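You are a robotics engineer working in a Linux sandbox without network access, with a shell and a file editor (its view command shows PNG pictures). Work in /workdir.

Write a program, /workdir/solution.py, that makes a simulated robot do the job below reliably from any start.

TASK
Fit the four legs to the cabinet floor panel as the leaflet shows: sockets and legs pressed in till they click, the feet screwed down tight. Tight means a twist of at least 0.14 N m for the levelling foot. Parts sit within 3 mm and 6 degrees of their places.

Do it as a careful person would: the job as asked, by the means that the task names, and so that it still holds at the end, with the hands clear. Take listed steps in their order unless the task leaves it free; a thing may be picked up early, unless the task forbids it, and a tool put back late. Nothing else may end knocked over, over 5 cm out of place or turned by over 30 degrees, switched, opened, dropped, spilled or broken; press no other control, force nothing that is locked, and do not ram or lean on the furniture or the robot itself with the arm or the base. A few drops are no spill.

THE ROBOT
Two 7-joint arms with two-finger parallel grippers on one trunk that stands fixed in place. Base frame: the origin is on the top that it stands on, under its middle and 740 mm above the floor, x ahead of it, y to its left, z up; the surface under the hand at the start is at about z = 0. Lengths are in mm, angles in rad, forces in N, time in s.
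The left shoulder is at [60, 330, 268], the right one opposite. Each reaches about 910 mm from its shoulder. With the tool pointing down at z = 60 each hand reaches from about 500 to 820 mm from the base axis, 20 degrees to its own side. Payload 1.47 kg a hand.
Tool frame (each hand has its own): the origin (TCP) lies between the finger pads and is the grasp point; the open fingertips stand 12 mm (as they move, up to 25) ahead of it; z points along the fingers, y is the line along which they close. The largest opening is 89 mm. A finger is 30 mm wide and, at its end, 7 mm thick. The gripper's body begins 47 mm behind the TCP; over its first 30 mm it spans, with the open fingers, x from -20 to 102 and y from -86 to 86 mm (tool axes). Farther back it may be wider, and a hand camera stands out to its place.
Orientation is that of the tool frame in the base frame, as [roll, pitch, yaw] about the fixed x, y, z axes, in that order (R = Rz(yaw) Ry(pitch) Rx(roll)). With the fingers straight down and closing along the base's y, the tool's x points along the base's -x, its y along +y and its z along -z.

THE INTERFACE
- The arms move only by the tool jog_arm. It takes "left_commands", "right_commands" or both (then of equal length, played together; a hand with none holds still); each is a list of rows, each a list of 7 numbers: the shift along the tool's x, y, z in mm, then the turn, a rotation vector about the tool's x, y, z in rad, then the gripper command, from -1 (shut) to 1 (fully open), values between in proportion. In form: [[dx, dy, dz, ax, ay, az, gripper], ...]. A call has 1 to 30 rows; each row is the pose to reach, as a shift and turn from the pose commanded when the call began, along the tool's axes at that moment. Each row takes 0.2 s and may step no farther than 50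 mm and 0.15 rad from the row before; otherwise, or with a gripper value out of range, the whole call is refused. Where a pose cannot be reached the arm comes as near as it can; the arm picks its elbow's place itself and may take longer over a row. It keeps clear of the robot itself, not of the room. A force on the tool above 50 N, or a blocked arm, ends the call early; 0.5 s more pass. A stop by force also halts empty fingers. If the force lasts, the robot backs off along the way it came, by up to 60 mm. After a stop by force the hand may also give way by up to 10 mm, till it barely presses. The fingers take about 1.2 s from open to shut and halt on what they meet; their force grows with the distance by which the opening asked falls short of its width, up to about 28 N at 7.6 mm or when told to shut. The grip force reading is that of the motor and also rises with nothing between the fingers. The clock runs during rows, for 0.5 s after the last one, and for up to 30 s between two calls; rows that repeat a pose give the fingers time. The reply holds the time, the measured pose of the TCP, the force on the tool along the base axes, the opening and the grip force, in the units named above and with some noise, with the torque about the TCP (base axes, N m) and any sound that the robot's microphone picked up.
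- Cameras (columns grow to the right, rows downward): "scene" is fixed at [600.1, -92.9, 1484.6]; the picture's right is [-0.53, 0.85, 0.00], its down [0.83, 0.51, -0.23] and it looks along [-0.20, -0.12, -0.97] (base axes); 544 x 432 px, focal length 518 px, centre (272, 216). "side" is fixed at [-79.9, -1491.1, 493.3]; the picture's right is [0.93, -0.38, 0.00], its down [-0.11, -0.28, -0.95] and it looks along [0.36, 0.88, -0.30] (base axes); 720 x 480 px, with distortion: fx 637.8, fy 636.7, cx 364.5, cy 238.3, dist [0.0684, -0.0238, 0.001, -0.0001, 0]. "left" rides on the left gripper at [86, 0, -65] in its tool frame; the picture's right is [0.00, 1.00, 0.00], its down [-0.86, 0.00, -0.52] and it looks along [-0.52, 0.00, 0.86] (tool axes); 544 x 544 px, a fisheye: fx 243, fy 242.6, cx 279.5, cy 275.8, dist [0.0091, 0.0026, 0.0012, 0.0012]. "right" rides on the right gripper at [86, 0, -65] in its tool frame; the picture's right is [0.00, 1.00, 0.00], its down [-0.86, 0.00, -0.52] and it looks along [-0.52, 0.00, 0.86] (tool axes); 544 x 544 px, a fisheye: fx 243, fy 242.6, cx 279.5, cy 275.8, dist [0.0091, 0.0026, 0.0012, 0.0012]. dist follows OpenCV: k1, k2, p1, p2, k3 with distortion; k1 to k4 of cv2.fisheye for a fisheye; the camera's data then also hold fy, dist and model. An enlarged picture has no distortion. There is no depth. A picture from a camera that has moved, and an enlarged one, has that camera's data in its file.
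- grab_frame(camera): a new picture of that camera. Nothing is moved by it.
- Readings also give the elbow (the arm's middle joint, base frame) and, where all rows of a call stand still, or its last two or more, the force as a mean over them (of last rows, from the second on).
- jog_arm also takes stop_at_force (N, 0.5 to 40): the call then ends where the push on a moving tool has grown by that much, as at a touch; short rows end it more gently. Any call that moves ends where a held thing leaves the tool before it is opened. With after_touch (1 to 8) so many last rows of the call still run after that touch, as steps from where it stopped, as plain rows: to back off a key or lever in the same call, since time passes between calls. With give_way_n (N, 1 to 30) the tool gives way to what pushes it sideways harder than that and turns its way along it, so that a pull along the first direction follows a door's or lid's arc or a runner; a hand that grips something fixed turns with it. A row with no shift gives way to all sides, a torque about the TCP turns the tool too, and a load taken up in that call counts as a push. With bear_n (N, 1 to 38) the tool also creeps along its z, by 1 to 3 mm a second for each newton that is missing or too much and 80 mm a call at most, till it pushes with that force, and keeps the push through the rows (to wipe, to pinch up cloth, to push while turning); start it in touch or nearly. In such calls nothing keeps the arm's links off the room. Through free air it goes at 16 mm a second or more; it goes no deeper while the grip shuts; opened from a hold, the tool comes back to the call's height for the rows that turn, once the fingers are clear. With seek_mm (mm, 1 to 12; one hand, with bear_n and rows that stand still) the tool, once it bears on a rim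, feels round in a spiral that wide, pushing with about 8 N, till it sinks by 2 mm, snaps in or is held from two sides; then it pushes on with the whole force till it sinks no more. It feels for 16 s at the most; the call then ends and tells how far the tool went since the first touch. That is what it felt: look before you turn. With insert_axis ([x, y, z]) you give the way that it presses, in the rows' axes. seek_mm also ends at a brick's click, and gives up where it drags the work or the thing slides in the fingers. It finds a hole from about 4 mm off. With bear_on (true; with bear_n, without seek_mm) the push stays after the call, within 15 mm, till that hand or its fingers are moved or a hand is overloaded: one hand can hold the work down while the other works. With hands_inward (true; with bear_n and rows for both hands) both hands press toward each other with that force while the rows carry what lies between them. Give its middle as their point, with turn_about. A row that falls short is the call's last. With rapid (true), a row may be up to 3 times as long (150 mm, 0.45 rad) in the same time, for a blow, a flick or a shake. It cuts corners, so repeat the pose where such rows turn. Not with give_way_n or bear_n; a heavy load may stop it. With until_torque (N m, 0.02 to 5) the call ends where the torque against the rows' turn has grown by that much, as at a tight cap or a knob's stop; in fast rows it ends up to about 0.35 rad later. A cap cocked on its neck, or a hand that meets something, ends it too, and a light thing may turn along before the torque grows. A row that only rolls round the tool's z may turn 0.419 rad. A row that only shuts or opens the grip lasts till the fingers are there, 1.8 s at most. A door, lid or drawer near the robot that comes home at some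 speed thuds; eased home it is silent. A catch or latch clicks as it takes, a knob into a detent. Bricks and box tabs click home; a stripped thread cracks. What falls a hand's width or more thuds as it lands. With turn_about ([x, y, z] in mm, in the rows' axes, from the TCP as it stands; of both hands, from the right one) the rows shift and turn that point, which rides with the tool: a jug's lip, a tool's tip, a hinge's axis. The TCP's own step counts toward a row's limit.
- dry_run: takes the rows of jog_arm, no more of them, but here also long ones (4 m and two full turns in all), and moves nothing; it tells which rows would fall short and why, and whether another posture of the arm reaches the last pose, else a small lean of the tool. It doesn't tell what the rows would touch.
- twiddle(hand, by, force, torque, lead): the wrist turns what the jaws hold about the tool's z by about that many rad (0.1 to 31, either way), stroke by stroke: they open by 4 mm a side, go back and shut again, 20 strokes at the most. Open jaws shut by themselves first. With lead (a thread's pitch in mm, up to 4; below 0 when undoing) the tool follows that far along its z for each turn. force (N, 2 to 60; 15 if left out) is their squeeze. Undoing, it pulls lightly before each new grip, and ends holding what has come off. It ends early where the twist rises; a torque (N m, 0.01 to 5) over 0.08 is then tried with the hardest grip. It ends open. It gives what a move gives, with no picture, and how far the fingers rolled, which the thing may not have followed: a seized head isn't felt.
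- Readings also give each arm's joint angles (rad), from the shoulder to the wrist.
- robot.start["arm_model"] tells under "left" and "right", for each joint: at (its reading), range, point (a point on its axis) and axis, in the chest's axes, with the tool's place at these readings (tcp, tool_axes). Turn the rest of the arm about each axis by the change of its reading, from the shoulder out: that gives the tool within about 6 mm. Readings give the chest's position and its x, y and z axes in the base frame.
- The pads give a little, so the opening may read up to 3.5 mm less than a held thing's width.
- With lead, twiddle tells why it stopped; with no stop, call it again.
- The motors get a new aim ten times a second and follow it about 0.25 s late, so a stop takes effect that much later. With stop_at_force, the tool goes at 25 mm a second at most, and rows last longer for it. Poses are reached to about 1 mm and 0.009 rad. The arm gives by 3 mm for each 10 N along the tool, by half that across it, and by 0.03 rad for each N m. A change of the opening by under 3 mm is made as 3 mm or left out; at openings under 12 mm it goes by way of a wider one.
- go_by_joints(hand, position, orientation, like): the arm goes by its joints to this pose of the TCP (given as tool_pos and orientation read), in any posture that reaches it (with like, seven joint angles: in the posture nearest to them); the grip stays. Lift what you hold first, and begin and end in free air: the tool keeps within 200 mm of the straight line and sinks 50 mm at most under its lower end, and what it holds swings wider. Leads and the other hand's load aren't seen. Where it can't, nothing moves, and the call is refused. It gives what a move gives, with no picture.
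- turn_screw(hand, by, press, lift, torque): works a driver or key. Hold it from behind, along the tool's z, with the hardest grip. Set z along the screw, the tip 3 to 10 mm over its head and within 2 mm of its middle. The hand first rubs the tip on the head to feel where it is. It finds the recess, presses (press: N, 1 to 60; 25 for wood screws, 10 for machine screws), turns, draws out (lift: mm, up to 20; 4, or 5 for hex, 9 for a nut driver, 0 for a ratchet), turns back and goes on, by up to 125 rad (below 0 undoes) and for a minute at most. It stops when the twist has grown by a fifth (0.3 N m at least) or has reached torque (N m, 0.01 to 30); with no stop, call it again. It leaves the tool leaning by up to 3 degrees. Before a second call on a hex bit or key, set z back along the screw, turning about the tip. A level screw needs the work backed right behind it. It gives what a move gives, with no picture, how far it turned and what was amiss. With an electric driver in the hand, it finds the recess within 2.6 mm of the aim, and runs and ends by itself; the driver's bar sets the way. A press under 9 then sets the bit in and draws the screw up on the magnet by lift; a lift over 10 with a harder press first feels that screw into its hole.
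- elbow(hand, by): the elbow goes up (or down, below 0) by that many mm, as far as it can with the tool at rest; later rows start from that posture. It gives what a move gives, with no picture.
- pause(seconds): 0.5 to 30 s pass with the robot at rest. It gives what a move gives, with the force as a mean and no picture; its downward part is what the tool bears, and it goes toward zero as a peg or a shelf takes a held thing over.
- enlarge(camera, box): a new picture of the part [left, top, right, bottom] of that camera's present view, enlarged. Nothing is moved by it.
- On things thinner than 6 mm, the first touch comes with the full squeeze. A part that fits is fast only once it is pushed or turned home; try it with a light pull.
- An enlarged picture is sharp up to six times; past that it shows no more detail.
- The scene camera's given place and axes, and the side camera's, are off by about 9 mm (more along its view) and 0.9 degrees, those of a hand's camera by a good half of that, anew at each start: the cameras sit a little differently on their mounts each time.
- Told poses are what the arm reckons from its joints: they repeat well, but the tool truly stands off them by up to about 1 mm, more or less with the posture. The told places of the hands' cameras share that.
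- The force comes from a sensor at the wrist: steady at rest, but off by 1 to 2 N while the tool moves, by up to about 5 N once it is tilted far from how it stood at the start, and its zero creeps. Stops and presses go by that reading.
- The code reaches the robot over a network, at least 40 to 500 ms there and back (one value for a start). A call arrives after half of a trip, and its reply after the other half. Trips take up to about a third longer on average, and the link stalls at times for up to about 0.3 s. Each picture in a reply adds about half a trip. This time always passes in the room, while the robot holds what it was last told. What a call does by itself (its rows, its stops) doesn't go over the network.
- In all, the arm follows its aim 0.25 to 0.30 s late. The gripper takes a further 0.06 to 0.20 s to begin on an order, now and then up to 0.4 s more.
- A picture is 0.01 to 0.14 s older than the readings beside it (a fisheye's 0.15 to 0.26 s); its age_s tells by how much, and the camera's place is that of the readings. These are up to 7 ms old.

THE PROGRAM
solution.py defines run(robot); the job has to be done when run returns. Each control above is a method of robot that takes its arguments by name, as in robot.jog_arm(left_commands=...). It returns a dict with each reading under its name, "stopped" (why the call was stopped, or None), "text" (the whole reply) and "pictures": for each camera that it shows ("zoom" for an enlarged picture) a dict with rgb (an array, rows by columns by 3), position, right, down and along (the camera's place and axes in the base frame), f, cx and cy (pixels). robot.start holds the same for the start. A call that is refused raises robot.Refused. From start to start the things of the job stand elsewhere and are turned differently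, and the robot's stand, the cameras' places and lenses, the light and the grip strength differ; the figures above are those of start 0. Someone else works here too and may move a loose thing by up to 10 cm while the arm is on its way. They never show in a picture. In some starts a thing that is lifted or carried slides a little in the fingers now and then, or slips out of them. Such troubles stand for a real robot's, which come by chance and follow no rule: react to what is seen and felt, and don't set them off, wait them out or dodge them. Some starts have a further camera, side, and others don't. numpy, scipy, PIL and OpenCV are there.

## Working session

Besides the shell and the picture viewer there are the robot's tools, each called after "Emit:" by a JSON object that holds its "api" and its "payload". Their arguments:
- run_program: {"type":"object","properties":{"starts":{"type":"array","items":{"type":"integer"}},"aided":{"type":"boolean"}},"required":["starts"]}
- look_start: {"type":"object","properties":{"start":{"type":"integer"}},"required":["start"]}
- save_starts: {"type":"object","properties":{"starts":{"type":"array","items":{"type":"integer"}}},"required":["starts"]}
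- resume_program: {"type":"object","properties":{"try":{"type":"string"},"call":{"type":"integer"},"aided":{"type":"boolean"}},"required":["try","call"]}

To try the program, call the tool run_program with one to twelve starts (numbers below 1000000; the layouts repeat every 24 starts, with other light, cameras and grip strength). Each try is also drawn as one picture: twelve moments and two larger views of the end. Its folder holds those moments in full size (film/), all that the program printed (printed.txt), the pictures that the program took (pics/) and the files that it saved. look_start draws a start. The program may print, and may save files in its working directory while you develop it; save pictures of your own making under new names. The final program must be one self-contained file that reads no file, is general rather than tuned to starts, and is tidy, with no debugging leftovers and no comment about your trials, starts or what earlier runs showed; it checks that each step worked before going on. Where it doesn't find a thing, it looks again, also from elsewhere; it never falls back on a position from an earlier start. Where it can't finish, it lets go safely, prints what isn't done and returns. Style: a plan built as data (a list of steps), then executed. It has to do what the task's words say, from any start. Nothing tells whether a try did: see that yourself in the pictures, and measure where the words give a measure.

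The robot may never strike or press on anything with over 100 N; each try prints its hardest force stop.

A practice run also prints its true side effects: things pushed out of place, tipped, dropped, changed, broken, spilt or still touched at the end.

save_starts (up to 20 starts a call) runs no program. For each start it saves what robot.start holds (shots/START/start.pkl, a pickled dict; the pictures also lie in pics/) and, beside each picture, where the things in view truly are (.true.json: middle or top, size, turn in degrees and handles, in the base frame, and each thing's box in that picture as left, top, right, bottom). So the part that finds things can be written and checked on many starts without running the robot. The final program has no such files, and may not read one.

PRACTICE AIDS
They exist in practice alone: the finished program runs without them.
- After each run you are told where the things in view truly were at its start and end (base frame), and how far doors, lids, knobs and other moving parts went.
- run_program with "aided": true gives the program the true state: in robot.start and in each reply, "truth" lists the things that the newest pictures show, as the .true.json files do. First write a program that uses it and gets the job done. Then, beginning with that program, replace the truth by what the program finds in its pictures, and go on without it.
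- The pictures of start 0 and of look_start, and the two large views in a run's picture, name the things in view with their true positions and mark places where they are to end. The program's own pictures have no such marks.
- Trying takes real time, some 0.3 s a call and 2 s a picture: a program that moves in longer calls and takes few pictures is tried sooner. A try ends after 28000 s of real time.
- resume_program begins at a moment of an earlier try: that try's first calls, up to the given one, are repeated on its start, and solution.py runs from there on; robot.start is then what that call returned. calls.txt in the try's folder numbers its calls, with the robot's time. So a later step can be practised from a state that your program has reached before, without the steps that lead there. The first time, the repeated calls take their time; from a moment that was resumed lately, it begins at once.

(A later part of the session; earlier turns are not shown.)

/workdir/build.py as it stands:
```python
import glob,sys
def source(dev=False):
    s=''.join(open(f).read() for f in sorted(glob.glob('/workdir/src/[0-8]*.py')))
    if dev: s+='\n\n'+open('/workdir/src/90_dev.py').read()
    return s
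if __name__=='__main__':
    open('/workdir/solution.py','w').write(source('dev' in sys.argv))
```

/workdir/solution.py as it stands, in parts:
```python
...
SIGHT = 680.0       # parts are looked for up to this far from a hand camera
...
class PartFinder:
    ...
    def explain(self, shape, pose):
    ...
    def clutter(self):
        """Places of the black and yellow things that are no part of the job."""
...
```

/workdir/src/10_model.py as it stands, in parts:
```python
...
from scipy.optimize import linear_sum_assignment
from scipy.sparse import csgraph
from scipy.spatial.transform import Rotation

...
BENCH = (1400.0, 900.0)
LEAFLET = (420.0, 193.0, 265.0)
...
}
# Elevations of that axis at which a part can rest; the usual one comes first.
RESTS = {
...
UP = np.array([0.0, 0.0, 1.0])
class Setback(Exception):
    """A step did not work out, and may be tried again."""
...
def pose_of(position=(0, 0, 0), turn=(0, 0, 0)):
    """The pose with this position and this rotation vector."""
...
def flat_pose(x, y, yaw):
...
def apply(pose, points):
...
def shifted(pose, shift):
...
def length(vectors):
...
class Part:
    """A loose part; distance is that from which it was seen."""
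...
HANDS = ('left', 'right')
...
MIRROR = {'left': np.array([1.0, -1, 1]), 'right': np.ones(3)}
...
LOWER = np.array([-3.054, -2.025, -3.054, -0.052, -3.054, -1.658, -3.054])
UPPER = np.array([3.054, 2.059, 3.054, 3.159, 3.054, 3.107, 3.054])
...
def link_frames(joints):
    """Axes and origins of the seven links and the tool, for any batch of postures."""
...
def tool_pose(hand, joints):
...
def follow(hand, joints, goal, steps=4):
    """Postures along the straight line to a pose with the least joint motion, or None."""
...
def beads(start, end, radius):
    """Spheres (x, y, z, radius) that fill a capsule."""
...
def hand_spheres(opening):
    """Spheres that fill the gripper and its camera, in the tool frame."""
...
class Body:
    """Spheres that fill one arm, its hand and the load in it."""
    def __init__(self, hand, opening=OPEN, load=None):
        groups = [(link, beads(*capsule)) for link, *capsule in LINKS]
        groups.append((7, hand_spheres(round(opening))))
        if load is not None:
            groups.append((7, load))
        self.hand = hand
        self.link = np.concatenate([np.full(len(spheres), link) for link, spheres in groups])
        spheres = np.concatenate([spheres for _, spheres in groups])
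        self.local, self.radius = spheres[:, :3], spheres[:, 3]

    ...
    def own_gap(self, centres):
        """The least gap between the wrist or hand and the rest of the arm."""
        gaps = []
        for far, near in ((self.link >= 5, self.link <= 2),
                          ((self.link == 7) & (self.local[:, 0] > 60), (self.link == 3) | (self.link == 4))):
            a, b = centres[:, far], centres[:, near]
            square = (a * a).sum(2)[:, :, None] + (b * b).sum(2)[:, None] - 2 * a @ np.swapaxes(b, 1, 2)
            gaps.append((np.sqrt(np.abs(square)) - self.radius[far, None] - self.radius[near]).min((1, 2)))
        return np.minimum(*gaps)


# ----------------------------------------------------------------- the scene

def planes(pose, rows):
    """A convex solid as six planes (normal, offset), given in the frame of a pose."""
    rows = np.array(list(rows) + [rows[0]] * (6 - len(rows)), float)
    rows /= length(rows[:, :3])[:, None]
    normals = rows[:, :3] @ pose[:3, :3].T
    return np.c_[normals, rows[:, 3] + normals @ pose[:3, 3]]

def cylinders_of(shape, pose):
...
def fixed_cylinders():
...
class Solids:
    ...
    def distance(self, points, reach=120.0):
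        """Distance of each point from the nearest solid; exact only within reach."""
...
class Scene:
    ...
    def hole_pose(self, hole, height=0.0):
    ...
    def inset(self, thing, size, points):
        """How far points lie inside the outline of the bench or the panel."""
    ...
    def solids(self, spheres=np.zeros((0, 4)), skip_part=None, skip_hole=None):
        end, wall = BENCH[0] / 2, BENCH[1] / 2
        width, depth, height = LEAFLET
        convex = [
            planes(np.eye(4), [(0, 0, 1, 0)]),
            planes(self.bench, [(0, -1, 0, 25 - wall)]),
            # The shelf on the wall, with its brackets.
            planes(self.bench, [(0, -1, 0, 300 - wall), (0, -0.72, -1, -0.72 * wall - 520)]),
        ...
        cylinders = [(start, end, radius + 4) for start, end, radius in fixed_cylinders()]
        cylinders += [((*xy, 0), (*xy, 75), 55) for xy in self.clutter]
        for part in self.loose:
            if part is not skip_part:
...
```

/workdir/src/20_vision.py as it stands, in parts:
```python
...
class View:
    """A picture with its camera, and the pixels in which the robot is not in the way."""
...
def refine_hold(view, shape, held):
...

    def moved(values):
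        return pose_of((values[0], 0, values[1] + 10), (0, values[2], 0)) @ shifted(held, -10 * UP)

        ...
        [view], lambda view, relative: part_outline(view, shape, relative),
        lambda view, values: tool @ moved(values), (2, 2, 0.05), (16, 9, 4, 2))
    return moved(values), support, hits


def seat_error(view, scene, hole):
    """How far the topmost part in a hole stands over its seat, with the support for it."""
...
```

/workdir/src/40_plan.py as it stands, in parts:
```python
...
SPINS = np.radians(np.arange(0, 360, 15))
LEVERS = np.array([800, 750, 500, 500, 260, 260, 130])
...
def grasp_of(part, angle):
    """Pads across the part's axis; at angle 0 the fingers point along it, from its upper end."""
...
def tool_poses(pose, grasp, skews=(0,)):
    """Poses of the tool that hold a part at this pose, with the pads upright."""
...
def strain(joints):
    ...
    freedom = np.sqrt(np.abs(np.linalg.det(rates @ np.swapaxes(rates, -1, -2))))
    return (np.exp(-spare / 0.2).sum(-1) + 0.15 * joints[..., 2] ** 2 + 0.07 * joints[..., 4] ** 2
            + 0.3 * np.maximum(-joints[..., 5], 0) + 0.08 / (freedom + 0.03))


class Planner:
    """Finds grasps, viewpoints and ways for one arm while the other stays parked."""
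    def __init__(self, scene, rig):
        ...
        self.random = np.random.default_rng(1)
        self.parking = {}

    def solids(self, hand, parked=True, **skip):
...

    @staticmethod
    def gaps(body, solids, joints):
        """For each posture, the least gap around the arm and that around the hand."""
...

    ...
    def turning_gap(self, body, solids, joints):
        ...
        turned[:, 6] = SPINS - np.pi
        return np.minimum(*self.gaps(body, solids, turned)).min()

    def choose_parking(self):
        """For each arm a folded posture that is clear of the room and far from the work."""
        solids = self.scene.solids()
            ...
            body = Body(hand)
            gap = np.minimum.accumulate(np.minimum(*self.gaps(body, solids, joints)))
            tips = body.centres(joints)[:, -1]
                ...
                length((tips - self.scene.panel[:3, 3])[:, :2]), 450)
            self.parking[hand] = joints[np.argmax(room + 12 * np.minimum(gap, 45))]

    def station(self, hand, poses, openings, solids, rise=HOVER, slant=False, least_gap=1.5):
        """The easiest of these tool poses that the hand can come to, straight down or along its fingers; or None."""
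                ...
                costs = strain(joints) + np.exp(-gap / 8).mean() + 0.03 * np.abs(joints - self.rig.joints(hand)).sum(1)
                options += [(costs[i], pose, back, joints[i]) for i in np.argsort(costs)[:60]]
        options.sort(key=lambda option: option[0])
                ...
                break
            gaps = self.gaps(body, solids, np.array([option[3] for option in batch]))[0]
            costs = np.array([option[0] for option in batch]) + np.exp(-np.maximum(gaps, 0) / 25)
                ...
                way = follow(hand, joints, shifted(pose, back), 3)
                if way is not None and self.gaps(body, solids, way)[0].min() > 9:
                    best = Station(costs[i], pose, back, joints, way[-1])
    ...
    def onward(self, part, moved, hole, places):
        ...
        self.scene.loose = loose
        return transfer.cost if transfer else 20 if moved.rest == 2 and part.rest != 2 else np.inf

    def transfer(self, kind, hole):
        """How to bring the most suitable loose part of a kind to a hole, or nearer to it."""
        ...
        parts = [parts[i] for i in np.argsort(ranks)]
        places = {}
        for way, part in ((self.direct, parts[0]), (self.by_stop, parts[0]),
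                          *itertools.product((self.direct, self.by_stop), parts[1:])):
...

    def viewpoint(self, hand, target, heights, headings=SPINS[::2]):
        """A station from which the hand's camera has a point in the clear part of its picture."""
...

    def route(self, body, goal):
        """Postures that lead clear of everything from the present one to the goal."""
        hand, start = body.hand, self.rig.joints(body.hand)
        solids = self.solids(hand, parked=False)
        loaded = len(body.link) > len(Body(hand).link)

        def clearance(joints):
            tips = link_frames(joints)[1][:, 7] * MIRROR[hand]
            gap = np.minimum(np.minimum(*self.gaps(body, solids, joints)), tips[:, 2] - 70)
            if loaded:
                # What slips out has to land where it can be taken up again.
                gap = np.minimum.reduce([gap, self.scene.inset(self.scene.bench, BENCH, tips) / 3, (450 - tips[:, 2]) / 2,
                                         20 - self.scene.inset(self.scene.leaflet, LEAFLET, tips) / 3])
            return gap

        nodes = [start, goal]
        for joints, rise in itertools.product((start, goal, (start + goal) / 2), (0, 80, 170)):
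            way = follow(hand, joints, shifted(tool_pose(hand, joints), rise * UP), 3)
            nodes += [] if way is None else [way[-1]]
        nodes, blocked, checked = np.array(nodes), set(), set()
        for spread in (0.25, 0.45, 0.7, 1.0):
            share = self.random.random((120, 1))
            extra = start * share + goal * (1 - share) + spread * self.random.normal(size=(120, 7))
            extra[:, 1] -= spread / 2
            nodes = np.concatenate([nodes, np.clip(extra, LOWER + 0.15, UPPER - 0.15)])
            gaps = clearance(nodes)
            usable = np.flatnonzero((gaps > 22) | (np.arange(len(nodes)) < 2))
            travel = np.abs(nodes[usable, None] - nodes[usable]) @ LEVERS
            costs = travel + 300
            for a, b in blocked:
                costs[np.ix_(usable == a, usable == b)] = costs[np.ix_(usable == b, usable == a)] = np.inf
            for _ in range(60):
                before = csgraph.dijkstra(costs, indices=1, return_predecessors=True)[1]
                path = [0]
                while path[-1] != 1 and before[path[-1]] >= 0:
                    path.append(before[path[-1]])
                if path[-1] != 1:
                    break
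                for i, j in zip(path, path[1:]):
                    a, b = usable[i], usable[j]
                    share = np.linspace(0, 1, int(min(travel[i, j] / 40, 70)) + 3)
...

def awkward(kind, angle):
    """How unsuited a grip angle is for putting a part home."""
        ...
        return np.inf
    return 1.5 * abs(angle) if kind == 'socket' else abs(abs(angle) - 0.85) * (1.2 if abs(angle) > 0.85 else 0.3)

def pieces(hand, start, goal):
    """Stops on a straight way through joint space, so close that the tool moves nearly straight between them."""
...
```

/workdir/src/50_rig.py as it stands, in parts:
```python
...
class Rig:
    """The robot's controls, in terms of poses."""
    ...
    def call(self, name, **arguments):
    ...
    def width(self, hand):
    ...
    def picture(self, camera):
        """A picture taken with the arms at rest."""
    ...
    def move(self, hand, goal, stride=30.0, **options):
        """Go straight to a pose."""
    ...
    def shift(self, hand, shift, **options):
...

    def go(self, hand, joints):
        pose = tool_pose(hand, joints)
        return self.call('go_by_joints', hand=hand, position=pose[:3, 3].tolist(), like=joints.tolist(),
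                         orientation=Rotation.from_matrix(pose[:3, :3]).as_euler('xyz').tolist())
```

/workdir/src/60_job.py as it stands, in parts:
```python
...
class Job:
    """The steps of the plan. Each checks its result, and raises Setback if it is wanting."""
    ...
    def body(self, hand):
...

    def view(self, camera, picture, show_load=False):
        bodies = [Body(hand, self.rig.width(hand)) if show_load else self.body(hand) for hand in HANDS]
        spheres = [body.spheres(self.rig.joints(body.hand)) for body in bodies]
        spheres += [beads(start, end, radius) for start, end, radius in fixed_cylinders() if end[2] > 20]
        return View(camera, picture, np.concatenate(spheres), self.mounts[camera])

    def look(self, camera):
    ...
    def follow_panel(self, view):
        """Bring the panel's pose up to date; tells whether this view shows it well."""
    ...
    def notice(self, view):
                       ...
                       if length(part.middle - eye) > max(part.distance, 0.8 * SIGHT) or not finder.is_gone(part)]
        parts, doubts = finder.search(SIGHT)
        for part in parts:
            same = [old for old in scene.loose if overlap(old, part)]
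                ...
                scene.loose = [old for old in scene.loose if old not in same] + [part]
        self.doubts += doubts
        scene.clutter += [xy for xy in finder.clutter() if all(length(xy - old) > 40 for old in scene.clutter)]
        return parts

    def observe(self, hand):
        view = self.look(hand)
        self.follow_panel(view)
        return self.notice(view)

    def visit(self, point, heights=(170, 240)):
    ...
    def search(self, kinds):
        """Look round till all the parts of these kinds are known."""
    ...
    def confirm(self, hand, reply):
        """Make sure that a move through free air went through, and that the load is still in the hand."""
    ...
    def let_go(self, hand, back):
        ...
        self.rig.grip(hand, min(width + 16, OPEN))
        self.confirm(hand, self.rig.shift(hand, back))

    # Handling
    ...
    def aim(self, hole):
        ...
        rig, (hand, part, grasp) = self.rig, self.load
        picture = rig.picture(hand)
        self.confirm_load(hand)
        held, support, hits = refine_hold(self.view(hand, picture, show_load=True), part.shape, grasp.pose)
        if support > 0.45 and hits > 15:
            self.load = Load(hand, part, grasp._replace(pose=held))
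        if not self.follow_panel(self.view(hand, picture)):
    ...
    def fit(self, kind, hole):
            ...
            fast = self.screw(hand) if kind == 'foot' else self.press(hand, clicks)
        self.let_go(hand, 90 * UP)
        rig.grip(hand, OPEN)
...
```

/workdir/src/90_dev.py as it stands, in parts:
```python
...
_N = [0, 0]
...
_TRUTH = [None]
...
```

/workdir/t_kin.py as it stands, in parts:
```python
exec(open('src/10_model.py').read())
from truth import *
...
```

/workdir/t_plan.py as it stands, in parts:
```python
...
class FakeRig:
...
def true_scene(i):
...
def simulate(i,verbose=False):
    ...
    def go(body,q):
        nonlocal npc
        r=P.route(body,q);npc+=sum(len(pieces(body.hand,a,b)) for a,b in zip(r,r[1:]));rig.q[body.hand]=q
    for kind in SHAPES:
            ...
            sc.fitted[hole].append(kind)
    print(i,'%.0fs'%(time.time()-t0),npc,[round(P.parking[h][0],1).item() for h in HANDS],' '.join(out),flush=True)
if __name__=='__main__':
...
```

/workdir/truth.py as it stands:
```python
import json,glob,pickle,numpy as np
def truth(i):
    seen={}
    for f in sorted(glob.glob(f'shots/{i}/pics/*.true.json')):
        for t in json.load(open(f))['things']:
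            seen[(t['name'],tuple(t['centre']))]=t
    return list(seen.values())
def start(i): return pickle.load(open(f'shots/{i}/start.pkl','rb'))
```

View /workdir/m1.png

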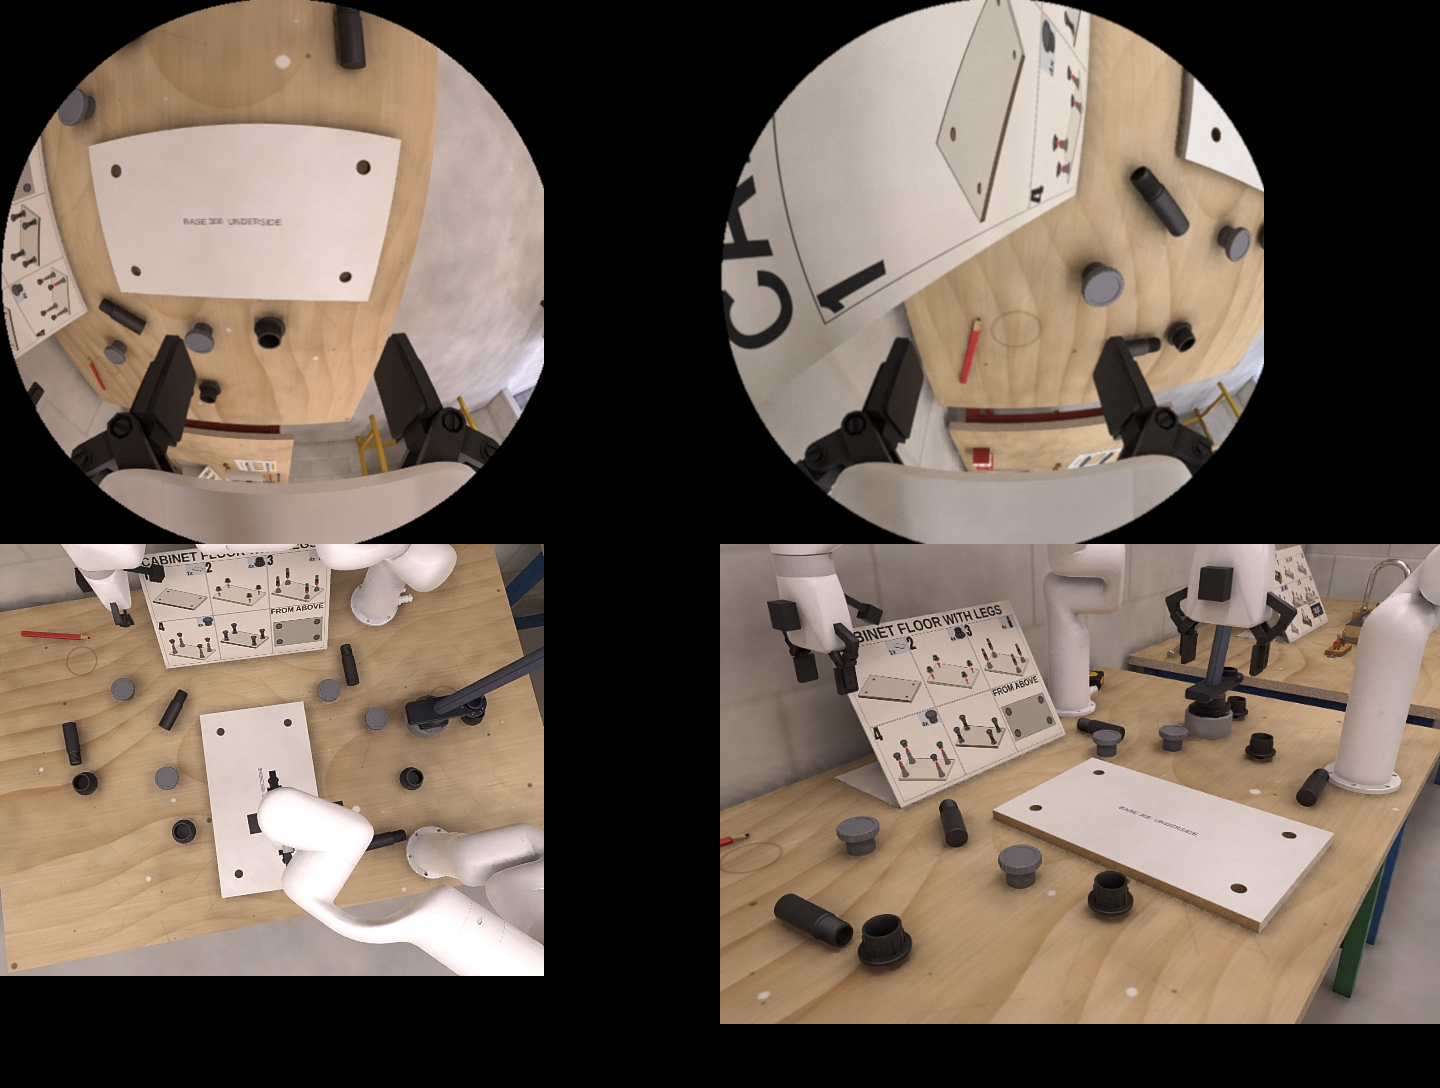

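```bash
cd /workdir; python3 - <<'EOF'
s=open('src/40_plan.py').read()
a=s.index("    def route(self, body, goal):");b=s.index("def awkward(")
s=s[:a]+'''    def route(self, body, goal):
        """Postures that lead clear of everything from the present one to the goal."""
        hand, start = body.hand, self.rig.joints(body.hand)
        solids = self.solids(hand, parked=False)
        # Ways that rise first are tried first; then ever wider ones, at random.
        vias = [follow(hand, joints, shifted(tool_pose(hand, joints), rise * UP), 3)
                for rise in (80, 170) for joints in (start, goal)]
        vias = [way[-1] for way in vias if way is not None]
        for margin, over_bench, count in ((30, body.loaded, 60), (18, body.loaded, 400), (14, False, 900)):
            share = self.random.random((count, 1))
            spread = np.linspace(0.25, 1.2, count)[:, None]
            samples = start * share + goal * (1 - share) + spread * self.random.normal(size=(count, 7))
            samples[:, 1:2] -= spread / 2
            space = FreeSpace(self.scene, body, solids, np.array([start, goal]), margin, over_bench)
            route = space.join([*vias, *np.clip(samples, LOWER + 0.15, UPPER - 0.15)])
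            if route:
                return route
        self.barred[hand].append(goal)
        raise Setback(f'the {hand} arm finds no clear way')


class FreeSpace:
    """The postures that an arm may pass on its way between two ends."""

    def __init__(self, scene, body, solids, ends, margin, over_bench):
        self.scene, self.body, self.solids = scene, body, solids
        self.ends, self.margin, self.over_bench = ends, margin, over_bench
        self.end_gaps = self.clearance(ends)

    def clearance(self, joints):
        scene, tips = self.scene, link_frames(joints)[1][:, 7] * MIRROR[self.body.hand]
        gaps = [*self.body.gaps(self.solids, joints), tips[:, 2] - 70]
        if self.over_bench:
            # What slips out has to land where it can be taken up again.
            gaps += [scene.inset(scene.bench, BENCH, tips) / 3, 20 + (450 - tips[:, 2]) / 2,
                     20 - scene.inset(scene.leaflet, LEAFLET, tips) / 3]
        return np.minimum.reduce(gaps)

    def advance(self, start, goal):
        """The clear postures on the straight way, and whether they reach its end."""
        way = np.linspace(start, goal, int(np.abs(goal - start) @ LEVERS / 45) + 2)
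        # The way may be as tight as its ends are, but only near them.
        need = np.minimum(self.margin, (self.end_gaps - 3 + np.abs(way[:, None] - self.ends) @ LEVERS / 60).min(1))
        for first in range(1, len(way), 16):
            tight = self.clearance(way[first:first + 16]) < need[first:first + 16]
            if tight.any():
                return way[:first + np.argmax(tight)], False
        return way, True

    def join(self, samples):
        """Grow a tree from either end toward the samples till they meet; returns the way, or None."""
        if self.advance(*self.ends)[1]:
            return list(self.ends)
        trees = [[[end]] for end in self.ends]
        for number, target in enumerate(samples):
            for tree in trees if number % 2 == 0 else trees[::-1]:
                branch = tree[np.argmin(np.abs(np.array([branch[-1] for branch in tree]) - target) @ LEVERS)]
                way, reached = self.advance(branch[-1], target)
                target = way[-1 if reached else len(way) * 3 // 4]
                if reached or len(way) > 2:
                    tree.append(branch + [target])
                else:
                    break
            else:
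                if reached:
                    return self.shorten(trees[0][-1] + trees[1][-1][-2::-1])
        return None

    def shorten(self, route):
        for parts in (1, 3, 3, 1):
            points = [route[0]] + [point for a, b in zip(route, route[1:]) for point in np.linspace(a, b, parts + 1)[1:]]
            route, at = [points[0]], 0
            while at < len(points) - 1:
                at = next((i for i in range(len(points) - 1, at + 1, -1) if self.advance(points[at], points[i])[1]), at + 1)
                route.append(points[at])
            route.reverse()
        return route


'''+s[b:]
# gaps becomes a method of Body
a=s.index("    @staticmethod\n    def gaps(");b=s.index("    @staticmethod\n    def hand_gaps")
s=s[:a]+s[b:]
s=s.replace("self.gaps(body, solids, turned)","body.gaps(solids, turned)").replace("self.gaps(body, solids, joints)","body.gaps(solids, joints)")
s=s.replace("self.gaps(body, solids, np.array([option[3] for option in batch]))","body.gaps(solids, np.array([option[3] for option in batch]))")
s=s.replace("self.gaps(body, solids, way)","body.gaps(solids, way)")
s=s.replace("""        self.parking = {}
""","""        self.parking = {hand: rig.joints(hand) for hand in HANDS}
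        self.barred = {hand: [] for hand in HANDS}      # postures to which no way was found
""")
s=s.replace('''"""For each arm a folded posture that is clear of the room and far from the work."""''','''"""For each arm a folded posture far from the work; where the room has none, it keeps its first one."""''')
s=s.replace("""            self.parking[hand] = joints[np.argmax(room + 12 * np.minimum(gap, 45))]
""","""            if gap[0] > 10:
                self.parking[hand] = joints[np.argmax(room + 12 * np.minimum(gap, 45))]
""")
s=s.replace("""                options += [(costs[i], pose""","""                for barred in self.barred[hand]:
                    costs += 4 * (np.abs(joints - barred)[:, :6].max(1) < 0.7)
                options += [(costs[i], pose""")
s=s.replace("""        return transfer.cost if transfer else 20 if moved.rest == 2 and part.rest != 2 else np.inf""","""        return transfer.cost if transfer else 20 if (part.rest, moved.rest) == (1, 2) else np.inf""")
s=s.replace("""    return 1.5 * abs(angle) if kind == 'socket' else abs(abs(angle) - 0.85) * (1.2 if abs(angle) > 0.85 else 0.3)""","""    if kind == 'socket':
        return 1.5 * abs(angle)
    # With the camera on its upper side, a leg hides its socket.
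    return abs(abs(angle) - 0.85) * (1.2 if abs(angle) > 0.85 else 0.3) + 0.6 * (angle > 0)""")
s=s.replace("0.07 * joints[..., 4] ** 2\n            + 0.3 * np.maximum(-joints[..., 5], 0)","0.1 * joints[..., 4] ** 2\n            + 0.6 * np.maximum(-joints[..., 5], 0) + np.maximum(np.abs(joints[..., 0]) - 2, 0)\n           ")
open('src/40_plan.py','w').write(s)
s=open('src/10_model.py').read()
s=s.replace("from scipy.sparse import csgraph\n","")
s=s.replace("        self.hand = hand\n","        self.hand, self.loaded = hand, load is not None\n")
s=s.replace('''        return np.minimum(*gaps)

''','''        return np.minimum(*gaps)

    def gaps(self, solids, joints):
        """For each posture, the least gap around the arm and that around the hand."""
        centres = self.centres(joints)
        moving = self.link > 0
        gaps = solids.distance(centres[:, moving]) - self.radius[moving]
        in_hand = self.link[moving] == 7
        return np.minimum(gaps[:, ~in_hand].min(1), self.own_gap(centres) + 4), gaps[:, in_hand].min(1)

''')
open('src/10_model.py','w').write(s)
s=open('t_plan.py').read()
s=s.replace("npc+=sum(len(pieces(body.hand,a,b)) for a,b in zip(r,r[1:]));","npc+=sum(len(pieces(body.hand,a,b)) for a,b in zip(r,r[1:]));tv[0]+=np.abs(np.diff(r,axis=0)).sum(0)@LEVERS/1000;tv[1]+=np.abs(r[0]-r[-1])@LEVERS/1000;assert np.allclose(r[-1],q);")
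s=s.replace("npc=0\n","npc=0;tv=[0,0]\n").replace("npc,[round","npc,'%.0f/%.0f'%tuple(tv),[round")
open('t_plan.py','w').write(s)
EOF
grep -n -A5 "^def strain" src/40_plan.py | head -3; sed -n '/^def strain/,/^class/p' src/40_plan.py
export OMP_NUM_THREADS=1 OPENBLAS_NUM_THREADS=1
python3 t_plan.py 0 1 2 3 4 5 6 7 8 9 10 11 22 > p1.txt 2>&1 & python3 t_plan.py 12 13 14 15 16 17 18 19 20 21 23 > p2.txt 2>&1; wait; cat p1.txt p2.txt
```

```text
38:def strain(joints):
39-    """How awkward postures are: near a limit, twisted or short of freedom."""
40-    spare = np.minimum(joints - LOWER, UPPER - joints)
def strain(joints):
    """How awkward postures are: near a limit, twisted or short of freedom."""
    spare = np.minimum(joints - LOWER, UPPER - joints)
    rates = jacobian(*link_frames(joints))
    freedom = np.sqrt(np.abs(np.linalg.det(rates @ np.swapaxes(rates, -1, -2))))
    return (np.exp(-spare / 0.2).sum(-1) + 0.15 * joints[..., 2] ** 2 + 0.1 * joints[..., 4] ** 2
            + 0.6 * np.maximum(-joints[..., 5], 0) + np.maximum(np.abs(joints[..., 0]) - 2, 0)
            + 0.08 / (freedom + 0.03))


class Planner:
0 3s 44 44/43 [-0.5, -1.5] sR0(1.2) sR0(1.0) sR0(1.2) sR-30(1.8) lR-45(2.0) lR-45(1.0) lR-60(1.2) lR-45(1.7) fR0(0.8) fL0(0.8) fL0(0.7) fR0(2.6)
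1 3s 55 58/54 [-1.8, -0.5] sL0(1.2) sL0(1.0) sL-15(1.6) sR15(1.6) lL-45(1.2) lL-45(1.3) lL-60(3.2) lL-45(1.0) fL0(1.1) fL0(0.8) fL0(2.1) fR0(1.1)
2 3s 45 50/48 [-1.9, -0.5] sR0(1.0) sL0(1.2) sL-30(1.7) sR-15(1.6) lR-45(1.1) lL-105*(2.9) lL-45(1.1) lL-45(1.1) lL-60(1.6) fL0(0.7) fL0(0.8) fL0(1.6) fL0(1.1)
3 3s 46 51/50 [-0.5, -1.4] sR0(1.1) sR-15(1.7) sR0(1.1) sR-30(1.8) lR-45(2.2) lL-45(1.1) lR-60(2.0) lR-45(1.2) fR0(0.7) fL0(0.9) fL0(0.9) fR0(1.0)
4 3s 48 57/55 [-1.1, -0.5] sL0(1.1) sL0(1.0) sL-15(1.5) sR-30(2.1) lL-45(1.2) lL-45(1.0) lR-30(1.5) lL-45(1.5) fL0(0.7) fL0(1.2) fL0(1.7) fL0(0.8)
5 4s 56 65/63 [-0.8, -0.5] sL-15(1.6) sR15(1.5) sR-15(1.4) sL-15(1.5) lL-45(1.1) lR-45(1.2) lL-60(2.3) lR-45(1.2) fR0(0.8) fL0(0.8) fL0(1.1) fR0(1.1)
6 4s 54 56/53 [-2.0, -0.5] sL-15(1.4) sL0(1.1) sL-30(1.8) sR-15(1.3) lL-45(1.2) lL-45(1.1) lL-45(1.2) lL75(2.8) fR0(0.8) fL0(1.0) fL0(2.2) fL0(1.4)
7 4s 51 59/58 [-1.6, -0.5] sL0(1.1) sL0(1.2) sL-30(2.0) sR-15(1.5) lR75(2.3) lL135*(4.6) lR-45(1.6) lL-45(1.2) lL-45(1.2) fL0(0.7) fL0(0.8) fL0(1.1) fL0(1.0)
8 3s 62 56/54 [-1.5, -0.5] sL0(1.2) sL0(1.1) sL-15(1.6) sR0(1.3) lL-45(1.2) lL-60(1.6) lL-45(1.1) lL-45(3.0) fL0(0.8) fL0(0.8) fL0(3.1) fL0(3.4)
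9 4s 39 45/45 [-0.5, -1.5] sR0(1.1) sR0(1.0) sR0(1.1) sR-30(1.9) lR-45(1.1) lL-45(1.4) lR-45(1.3) lR-60(1.6) fR0(0.8) fR0(0.8) fR0(1.7) fR0(1.7)
10 5s 49 62/62 [-1.5, -0.5] sR-15(1.4) sL0(1.1) sL-30(1.8) sR-15(1.4) lL-45(1.3) lL-105*(3.3) lL-45(1.4) lL-45(1.0) lR-60(1.8) fL0(0.9) fL0(0.8) fL0(1.5) fL0(1.3)
11 6s 58 68/67 [-0.7, -0.5] sR0(1.3) sL0(1.1) sR15(1.5) sL-15(1.6) lR-45(1.2) lL-60(2.9) lL-60(1.6) lL-60(1.6) fR0(0.9) fL0(1.4) fL0(3.6) fR0(1.5)
22 13s 51 57/50 [-0.8, 0.6] sL-45(3.4) sR-15(1.6) sL45(2.3) sL0(1.0) lL-120*(3.0) lR90(6.7) FAIL the right arm finds no clear way lR90(9.8) FAIL the right arm finds no clear way lR-60(1.7) lR-45(1.2) fL0(1.2) fL0(0.8) fR0(1.2) fL0(0.8)
12 6s 54 65/64 [0.2, -1.3] sR-15(1.4) sR0(1.1) sL-15(1.5) sR0(1.0) lR75(2.4) lL-45(1.5) lL-45(1.2) lR-45(1.2) fR0(0.7) fR0(1.0) fL-30*(2.4) fR0(1.5) fR15*(1.8) fR0(0.7)
13 6s 69 78/74 [-1.7, 0.1] sL30(1.8) sL0(1.1) sR30(2.0) sR0(1.1) lL-45(1.2) lL-45(1.2) lR-45(1.5) lL-60(1.5) fL15*(1.7) fL0(0.7) fL0(0.9) fL0(1.9) fR-15*(1.6) fL0(0.9)
14 4s 56 59/58 [-0.7, -0.5] sR0(1.1) sL0(1.1) sL-30(1.9) sL-15(1.4) lR-45(1.2) lL-45(1.1) lL-45(1.3) lR-30(1.7) fL0(0.8) fL0(1.5) fL0(2.9) fL0(1.1)
15 13s 58 66/64 [0.0, -1.7] sL0(1.0) sL-45(2.3) sR0(1.4) sR0(1.0) lL-45(1.4) lR-60(1.7) lR-45(1.1) lR105*(2.5) lR-45(1.2) fL0(1.0) FAIL no foot can be brought to hole 2 fR0(1.2) fR0(0.7)
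16 3s 41 46/45 [-0.5, -1.4] sR0(1.2) sR0(0.9) sR0(1.1) sR-15(1.6) lR-60(1.4) lL-45(1.2) lR-45(1.2) lR-45(1.2) fR0(0.8) fL0(0.9) fL0(0.7) fR0(1.3)
17 4s 41 44/43 [-0.8, -0.5] sR-15(1.3) sL-15(1.4) sL-15(1.7) sL-30(1.7) lR-45(1.1) lL75(2.5) lL-45(1.4) lL-45(1.3) fL0(1.0) fL0(0.9) fL0(1.4) fL0(1.2)
18 4s 46 53/53 [-0.7, -0.5] sR0(1.0) sL0(1.3) sR15(1.4) sR-15(1.5) lR-45(1.1) lL-60(1.7) lL-45(1.1) lL-105*(2.8) lL-45(1.1) fR0(0.8) fL0(1.0) fL0(3.5) fL0(0.9)
19 4s 47 62/62 [-0.9, -0.5] sR0(1.2) sL-15(1.4) sL-30(2.1) sL-30(1.7) lR-45(1.2) lL-45(1.4) lL-30(1.6) lL-60(1.4) fR0(0.8) fL0(0.8) fL0(1.4) fR0(2.8)
20 2s 48 53/52 [-1.5, 0.1] sR-30(1.9) sL-15(1.4) sL0(0.9) sL0(1.1) lR-45(1.3) lR-30(1.3) lL-60(1.4) lL-45(1.0) fL0(2.7) fL0(0.9) fL0(0.7) fL0(0.8)
21 4s 47 54/53 [-0.5, -1.5] sR0(1.2) sR0(0.9) sL0(1.4) sR-15(1.6) lR-45(1.3) lR-60(1.3) lL-30(2.0) lR-45(1.2) fR0(0.8) fL0(0.8) fL0(0.7) fR0(1.6)
23 4s 41 45/43 [-0.5, -1.7] sR0(1.1) sR0(1.0) sR-15(1.3) sR-15(1.5) lR-45(1.3) lR-45(1.2) lR90(3.1) lR-60(1.6) fR0(0.8) fL0(0.8) fL0(1.0) fR0(2.0)
```

```bash
cd /workdir; python3 - <<'EOF'
s=open('src/40_plan.py').read()
a=s.index("        places = {}\n        for way, part in");b=s.index("    def viewpoint(")
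s=s[:a]+'''        places, found = {}, []
        for way, part in ((self.direct, parts[0]), (self.by_stop, parts[0]),
                          *itertools.product((self.direct, self.by_stop), parts[1:])):
            found += filter(None, [way(part, hole, places)])
            if found and (found[-1].cost < 4 or way == self.by_stop):
                break
        if not found:
            raise Setback(f'no {kind} can be brought to hole {hole + 1}')
        return min(found, key=lambda transfer: transfer.cost)

'''+s[b:]
open('src/40_plan.py','w').write(s)

s=open('src/50_rig.py').read()
a=s.index("    def go(self, hand, joints):")
s=s[:a]+'''    def go(self, hand, joints):
        """Go to a posture by the joints; a way that is refused is gone in shorter steps."""
        pose, start = tool_pose(hand, joints), self.joints(hand)
        try:
            return self.call('go_by_joints', hand=hand, position=pose[:3, 3].tolist(), like=joints.tolist(),
                             orientation=Rotation.from_matrix(pose[:3, :3]).as_euler('xyz').tolist())
        except Setback:
            if np.abs(joints - start).max() < 0.25:
                return self.move(hand, pose)
        reply = self.go(hand, (start + joints) / 2)
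        stuck = np.abs(joints - self.joints(hand)).max() > 0.8 * np.abs(joints - start).max()
        return reply if reply['stopped'] or stuck else self.go(hand, joints)


'''
open('src/50_rig.py','w').write(s)

s=open('src/60_job.py').read()
s=s.replace('''    def view(self, camera, picture, show_load=False):
        bodies = [Body(hand, self.rig.width(hand)) if show_load else self.body(hand) for hand in HANDS]
        spheres = [body.spheres(self.rig.joints(body.hand)) for body in bodies]
        spheres += [beads(start, end, radius) for start, end, radius in fixed_cylinders() if end[2] > 20]
        return View(camera, picture, np.concatenate(spheres), self.mounts[camera])
''','''    def view(self, camera, picture):
        spheres = [self.body(hand).spheres(self.rig.joints(hand)) for hand in HANDS]
        spheres += [beads(start, end, radius) for start, end, radius in fixed_cylinders() if end[2] > 20]
        return View(camera, picture, np.concatenate(spheres), self.mounts[camera])

    def close_view(self, hand, picture):
        """A view of what is right before a hand, where only that hand can be in the way."""
        spheres = hand_spheres(round(self.rig.width(hand)))
        return View(hand, picture, np.c_[apply(self.rig.pose(hand), spheres[:, :3]), spheres[:, 3]], self.mounts[hand])
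''')
s=s.replace("self.view(hand, picture, show_load=True)","self.close_view(hand, picture)")
s=s.replace("""        view = self.look(hand)
        self.follow_panel(view)
        error, support = seat_error(view, scene, hole)
""","""        picture = rig.picture(hand)
        view = self.view(hand, picture)
        self.follow_panel(view)
        error, support = seat_error(self.close_view(hand, picture), scene, hole)
""")
s=s.replace("""        self.confirm(hand, self.rig.shift(hand, back))
""","""        # After a press the commanded pose lies deep in the work, so the first row has to be long.
        self.confirm(hand, self.rig.shift(hand, back, stride=48))
""")
s=s.replace("self.let_go(hand, 90 * UP)","self.let_go(hand, 95 * UP)")
s=s.replace("""        self.doubts += doubts
        scene.clutter += [xy for xy in finder.clutter() if all(length(xy - old) > 40 for old in scene.clutter)]
""","""        self.doubts += doubts
""")
s=s.replace("""        parts, doubts = finder.search(SIGHT)
""","""        scene.clutter += [xy for xy in finder.clutter() if all(length(xy - old) > 40 for old in scene.clutter)]
        for xy in scene.clutter:
            finder.explain(CLUTTER, flat_pose(*xy, 0))
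        parts, doubts = finder.search(SIGHT)
""")
open('src/60_job.py','w').write(s)

s=open('src/10_model.py').read()
s=s.replace("        cylinders += [((*xy, 0), (*xy, 75), 55) for xy in self.clutter]\n","""        for xy in self.clutter:
            cylinders += cylinders_of(CLUTTER, flat_pose(*xy, 0))
""")
s=s.replace("# Elevations of that axis","CLUTTER = ((0, 70, 55.0),)      # room taken up by a thing that is no part of the job\n# Elevations of that axis")
open('src/10_model.py','w').write(s)

s=open('src/20_vision.py').read()
s=s.replace("pose_of((values[0], 0, values[1] + 10), (0, values[2], 0))","pose_of(values[:3] + 10 * UP, (0, values[3], 0))").replace("(2, 2, 0.05), (16, 9, 4, 2))","(2, 0.7, 2, 0.05), (16, 9, 4, 2))")
open('src/20_vision.py','w').write(s)

s=open('src/90_dev.py').read()
s+='''
import pickle as _pickle
_REC = []
_pic = Rig.picture
def _picture(self, camera):
    p = _pic(self, camera); j = _JOB[0]; sc = j.scene
    _REC.append(dict(n=_N[1], call=_N[0], camera=camera, picture={k: v for k, v in p.items() if k != 'rgb'}, truth=_TRUTH[0],
        readings={k: v for k, v in self.readings.items() if k.startswith(('left_', 'right_'))}, offsets={h: self.offsets[h].copy() for h in HANDS}, mounts=dict(j.mounts),
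        bench=sc.bench, leaflet=sc.leaflet, panel=sc.panel, fitted=[list(f) for f in sc.fitted], clutter=list(sc.clutter),
        loose=[(q.kind, q.rest, q.pose, q.distance) for q in sc.loose],
        load=j.load and (j.load.hand, j.load.part.kind, tuple(j.load.grasp))))
    _pickle.dump(_REC, open('rec.pkl', 'wb'))
    return p
Rig.picture = _picture
_JOB = []
_init = Job.__init__
def _job(self, robot):
    _JOB.append(self); _init(self, robot)
Job.__init__ = _job
'''
open('src/90_dev.py','w').write(s)
EOF
python3 build.py dev; python3 -c "exec(open('solution.py').read())"
cat > t_tmp.py <<'EOF'
from build import source
exec(source())
np.set_printoptions(suppress=True,linewidth=200,precision=2)
from t_plan import true_scene,FakeRig
from truth import *
for i in range(24):
    sc=true_scene(i);rig=FakeRig(start(i));P=Planner(sc,rig);P.choose_parking();sc.loose=[]
    sc.fitted=[['socket','leg','foot'] for _ in range(4)]
    g=grasp_of(Part('foot',0,np.eye(4)),0.0);out=''
    for hole in range(4):
        best=[]
        for h in HANDS:
            so=P.solids(h,skip_hole=hole)
            pl=P.station(h,tool_poses(sc.hole_pose(hole,101),g),(57,73),so,80)
            if pl:
                t=np.tile(pl.low,(24,1));t[:,6]=SPINS-np.pi
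                gg=np.minimum(*Body(h,70).gaps(so,t));best.append(f'{h[0]}{pl.cost:.1f}:{gg.min():.0f}/{(gg>10).sum()}')
        out+=f' | {sc.hole_pose(hole)[:2,3].round()} '+' '.join(best) if not any(b.endswith('/24') and int(b.split(':')[1].split('/')[0])>25 for b in best) else ''
    print(i,out)
EOF
OMP_NUM_THREADS=1 python3 t_tmp.py
```

```text
0  | [ 221. -409.] r1.0:20/24
1 
2 
3 
4 
5 
6 
7 
8 
9 
10 
11 
12 
13 
14 
15  | [ 181. -378.] r2.6:-26/14
16 
17 
18 
19 
20  | [226. 381.] l1.1:16/24
21 
22 
23 
```

Emit:
{"api": "run_program", "payload": {"starts": [18,3], "aided": true}}

```text
start 18: the program ran to its end; ended at 785 s after 417 calls; force stops 0; side effects: none; picture: runs/017_start18/film.png
truly, at the start (base frame, mm): cabinet floor panel middle [340.0, 50.0, 9.0], turned -90.0 degrees; corner socket middle [302.0, 351.0, 22.0], turned 99.0 degrees; threaded leg middle [516.0, 453.0, 16.0], turned -27.0 degrees; levelling foot middle [92.0, 200.0, 20.0], turned -161.0 degrees; corner socket middle [350.0, -424.0, 22.0], turned -75.0 degrees; threaded leg middle [138.0, -171.0, 16.0], turned -119.0 degrees; levelling foot middle [301.0, -248.0, 20.0], turned -150.0 degrees; corner socket middle [305.0, 536.0, 22.0], turned 45.0 degrees; threaded leg middle [566.0, 366.0, 16.0], turned -18.0 degrees; levelling foot middle [401.0, 411.0, 20.0], turned 71.0 degrees; corner socket middle [571.0, -277.0, 22.0], turned 175.0 degrees; threaded leg middle [518.0, -155.0, 16.0], turned 73.0 degrees; levelling foot middle [525.0, -388.0, 20.0], turned 160.0 degrees; leaflet middle [688.0, 21.0, 133.0], turned -82.0 degrees
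truly, at the end (base frame, mm): cabinet floor panel middle [341.0, 45.0, 9.0], turned -89.0 degrees; corner socket middle [254.0, 219.0, 28.0], turned -155.0 degrees; threaded leg middle [254.0, 219.0, 76.0], turned -29.0 degrees; levelling foot middle [92.0, 200.0, 20.0], turned -161.0 degrees; corner socket middle [258.0, -131.0, 28.0], turned 46.0 degrees; threaded leg middle [319.0, 46.0, 34.0], turned 135.0 degrees; levelling foot middle [301.0, -248.0, 20.0], turned -150.0 degrees; corner socket middle [424.0, 221.0, 28.0], turned -15.0 degrees; threaded leg middle [428.0, -129.0, 76.0], turned 62.0 degrees; levelling foot middle [401.0, 411.0, 20.0], turned 71.0 degrees; corner socket middle [428.0, -129.0, 28.0], turned -152.0 degrees; threaded leg middle [258.0, -131.0, 76.0], turned 49.0 degrees; levelling foot middle [525.0, -388.0, 20.0], turned 160.0 degrees; leaflet middle [688.0, 21.0, 133.0], turned -82.0 degrees
 0.77  1.23 -2.39] dq0.07 dp1.3
  #400 pic 84 left
    refine_panel (0.1s) (341.8,47.3,90.6) moved 1.5 sup 0.88 hits 343
    notice (0.2s) f0(94,201)r374e2.7 f0(302,-245)r392e3.1 f0(526,-386)r556e2.4 | loose ffffl doubts 10
  #401 t761 go_ l [377.7  81.  129.4] tilt20 w88.6 F[0.1, -0.2, 0.3]  q[ 0.36  0.06  0.15  2.27  0.34  1.03 -2.31] dq0.20 dp1.1
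  #403 pic 85 left
    refine_panel (0.0s) (341.3,47.1,90.6) moved 0.6 sup 0.82 hits 395
    notice (0.3s) s2(97,201,-28)r546e5.5!! | loose ffffl doubts 12
    visit (2.9s) [320.  47.  34.] True
  #404 t765 go_ l [328.2  57.6 149.4] tilt45 w88.6 F[0.1, -0.4, 0.2]  q[ 0.29  0.04  0.12  2.34  0.77  1.23 -2.39] dq0.06 dp1.9
press in leg 4: the leg is not where it was
  #405 t767 go_ l [386.7 144.  239.2] tilt20 w88.6 F[0.0, -0.1, 0.2]  q[ 0.33 -0.28 -0.01  2.31  0.37  1.2  -1.92] dq0.00 dp1.3
  #407 pic 86 left
    refine_panel (0.0s) (340.9,47.2,90.5) moved 0.5 sup 0.91 hits 526
    notice (0.2s) f0(301,-245)r485e2.9 f0(93,202)r439e2.3 f0(401,412)r459e1.2 | loose ffff doubts 13
    visit (2.6s) [350.  78.  18.] True
  #408 t772 go_ l [289.2  -6.2 238.9] tilt0 w88.6 F[0.5, -0.5, 0.4]  q[ 0.75 -0.21  0.21  2.23  0.05  1.13 -1.69] dq0.02 dp2.3
  #410 pic 87 left
    refine_panel (0.0s) (341.2,46.2,90.6) moved 1.1 sup 0.89 hits 504
    notice (0.2s) f0(301,-246)r374e1.8 f0(525,-387)r552e0.8 f0(93,201)r419e1.7 l0(320,47,45)r320e1.2 | loose ffffl doubts 13
    visit (3.0s) [291.  -7.  18.] True
    transfer (0.1s) left l0(320,47,45)r320e1.2 angle -45 open 52.5 cost 1.1 hole [424.53 222.04] spot None
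  #411 t777 go_ l [329.2  57.2 149.2] tilt45 w88.6 F[0.3, -0.2, 0.2]  q[ 0.35  0.04  0.05  2.34  0.77  1.23 -2.39] dq0.13 dp1.3
  #413 pic 88 left
    refine_panel (0.1s) (342.0,47.5,90.6) moved 1.5 sup 0.87 hits 340
    notice (0.3s) f0(95,202)r376e3.2 f0(302,-245)r393e3.2 f0(526,-387)r556e2.1 | loose ffffl doubts 14
  #414 t781 go_ l [378.4  81.4 129.8] tilt20 w88.6 F[0.4, -0.4, 0.1]  q[ 0.42  0.05  0.1   2.27  0.35  1.03 -2.32] dq0.14 dp0.5
  #416 pic 89 left
    refine_panel (0.1s) (341.3,47.1,90.6) moved 0.8 sup 0.84 hits 410
    notice (0.4s) s2(98,201,-28)r543e5.8!! | loose ffffl doubts 16
    visit (2.9s) [320.  47.  34.] True
  #417 t785 go_ l [328.4  57.5 149.4] tilt45 w88.6 F[0.3, -0.3, 0.0]  q[ 0.35  0.04  0.06  2.34  0.77  1.23 -2.39] dq0.12 dp1.7
press in leg 4: the leg is not where it was
Not done: press in leg 4; screw down foot 1; screw down foot 2; screw down foot 3; screw down foot 4; take the hands away

start 3: the program ran to its end; ended at 955 s after 350 calls; force stops 0; side effects: none; picture: runs/017_start3/film.png
truly, at the start (base frame, mm): cabinet floor panel middle [386.0, -263.0, 9.0], turned -93.0 degrees; corner socket middle [315.0, 170.0, 22.0], turned -168.0 degrees; threaded leg middle [150.0, 8.0, 16.0], turned 81.0 degrees; levelling foot middle [403.0, 233.0, 20.0], turned 19.0 degrees; corner socket middle [114.0, -503.0, 22.0], turned -133.0 degrees; threaded leg middle [168.0, -692.0, 16.0], turned -123.0 degrees; levelling foot middle [461.0, -662.0, 20.0], turned -64.0 degrees; corner socket middle [176.0, 211.0, 22.0], turned -78.0 degrees; threaded leg middle [550.0, 101.0, 16.0], turned 58.0 degrees; levelling foot middle [316.0, 72.0, 20.0], turned -122.0 degrees; corner socket middle [271.0, -708.0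, 22.0], turned -126.0 degrees; threaded leg middle [296.0, -536.0, 16.0], turned 176.0 degrees; levelling foot middle [459.0, -549.0, 20.0], turned -162.0 degrees
truly, at the end (base frame, mm): cabinet floor panel middle [380.0, -270.0, 9.0], turned -94.0 degrees; corner socket middle [307.0, -90.0, 28.0], turned 136.0 degrees; threaded leg middle [307.0, -90.0, 76.0], turned 17.0 degrees; levelling foot middle [307.0, -90.0, 121.0], turned -20.0 degrees; corner socket middle [283.0, -439.0, 28.0], turned -81.0 degrees; threaded leg middle [283.0, -439.0, 76.0], turned -46.0 degrees; levelling foot middle [283.0, -439.0, 121.0], turned -45.0 degrees; corner socket middle [452.0, -451.0, 28.0], turned -164.0 degrees; threaded leg middle [477.0, -102.0, 76.0], turned 34.0 degrees; levelling foot middle [477.0, -102.0, 121.0], turned -131.0 degrees; corner socket middle [477.0, -102.0, 28.0], turned -27.0 degrees; threaded leg middle [452.0, -451.0, 76.0], turned -81.0 degrees; levelling foot middle [452.0, -451.0, 121.0], turned 165.0 degrees
ose fl doubts 13
Done: screw down foot 3
== screw down foot 4 (call 327, real 576s)
    transfer (0.1s) left f0(318,74)r316e2.8 angle 0 open 77.0 cost 0.9 hole [ 475.44 -101.19] spot None
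  #328 t844 go_ r [ 103.  -576.3  311.9] tilt0 w88.7 F[0.0, -0.3, -0.4]  q[-1.36 -0.81 -0.03  2.45 -0.02  1.49  0.02] dq0.04 dp1.5
  #329 t847 go_ l [317.5  75.7 138. ] tilt0 w88.7 F[-0.7, 0.1, 0.2]  q[ 0.74 -0.23  0.04  2.56  0.02  0.81 -0.02] dq0.01 dp1.8
  #331 pic 53 left
    refine_panel (0.0s) (378.6,-269.7,85.9) moved 2.0 sup 0.84 hits 114
    notice (0.1s) f0(316,74)r227e1.5 | loose fl doubts 13
  #332 t851 jog l [315.8  72.6  98.2] tilt0 w76.8 F[-0.6, 0.5, 0.2] 
  #333 t854 jog l [315.   73.5  39.2] tilt0 w76.8 F[-0.6, 0.3, 0.1] {'stop_at_force': 6.0}
  #334 t856 jog l [315.3  73.6  39.4] tilt0 w56.4 F[-0.4, 0.3, 0.7] 
  #335 t858 jog l [315.6  73.5 139.1] tilt0 w56.4 F[-0.7, 0.3, -0.2] 
  #336 t860 go_ l [ 475.7 -101.   221.2] tilt0 w56.4 F[-0.4, 0.4, -0.1]  q[ 0.68  0.45  0.15  1.46 -0.07  1.23 -0.01] dq0.02 dp0.5
  #338 pic 54 left
    refine_hold (0.0s) end [ 0.6   0.   39.23] d [ 0.61 -0.02 -0.01] tilt 1.5 sup 0.85 hits 37
    refine_panel (0.0s) (379.6,-268.6,85.9) moved 1.5 sup 0.81 hits 236
  #339 t863 jog l [ 476.9 -100.4  202.2] tilt1 w56.4 F[-0.8, 0.1, 0.3] 
  #340 t865 jog l [476.9 -99.7 172.1] tilt2 w56.4 F[-0.6, 0.2, 0.1] {'stop_at_force': 5.0}
  #341 t866 jog l [476.9 -99.8 170.6] tilt2 w56.4 F[-0.6, 0.4, -0.1] 
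  #342 t869 jog l [ 476.8 -100.6  149. ] tilt2 w56.4 F[-1.3, 0.2, 1.0] {'stop_at_force': 5.0} STOP stopped in row 10 (left hand): touch
  #343 t944 twi l [ 477.7 -101.3  140.1] tilt2 w69.5 F[-0.8, 0.1, 0.3] {'by': 31, 'torque': 0.25} fingers rolled=17.977 strokes=8 STOP the twist at the wrist rose to the torque asked for
  #344 t945 jog l [ 477.7 -101.3  140.1] tilt2 w85.7 F[-0.6, 0.5, 0.3] 
  #345 t946 jog l [ 477.7 -100.9  234.5] tilt2 w85.7 F[-0.5, 0.3, -0.3] 
  #346 t948 jog l [ 477.9 -101.3  235.1] tilt2 w88.7 F[-0.8, 0.1, 0.3] 
  #348 pic 55 left
    refine_panel (0.1s) (378.7,-268.7,85.8) moved 1.3 sup 0.73 hits 307
    seat_error (0.0s) -0.9 sup 0.65
    notice (0.1s)  | loose l doubts 13
Done: screw down foot 4
== take the hands away (call 348, real 648s)
  #349 t952 go_ l [483.3 263.6 319.8] tilt12 w88.7 F[-0.7, 0.2, 0.1]  q[-0.02 -0.12  0.27  1.9  -0.17  1.43 -1.  ] dq0.05 dp0.9
  #350 t955 go_ l [279.7 450.4 312.7] tilt0 w88.7 F[-0.5, 0.2, 0.1]  q[-0.52 -0.79  0.01  2.44  0.01  1.49 -0.01] dq0.02 dp0.7
Done: take the hands away
```

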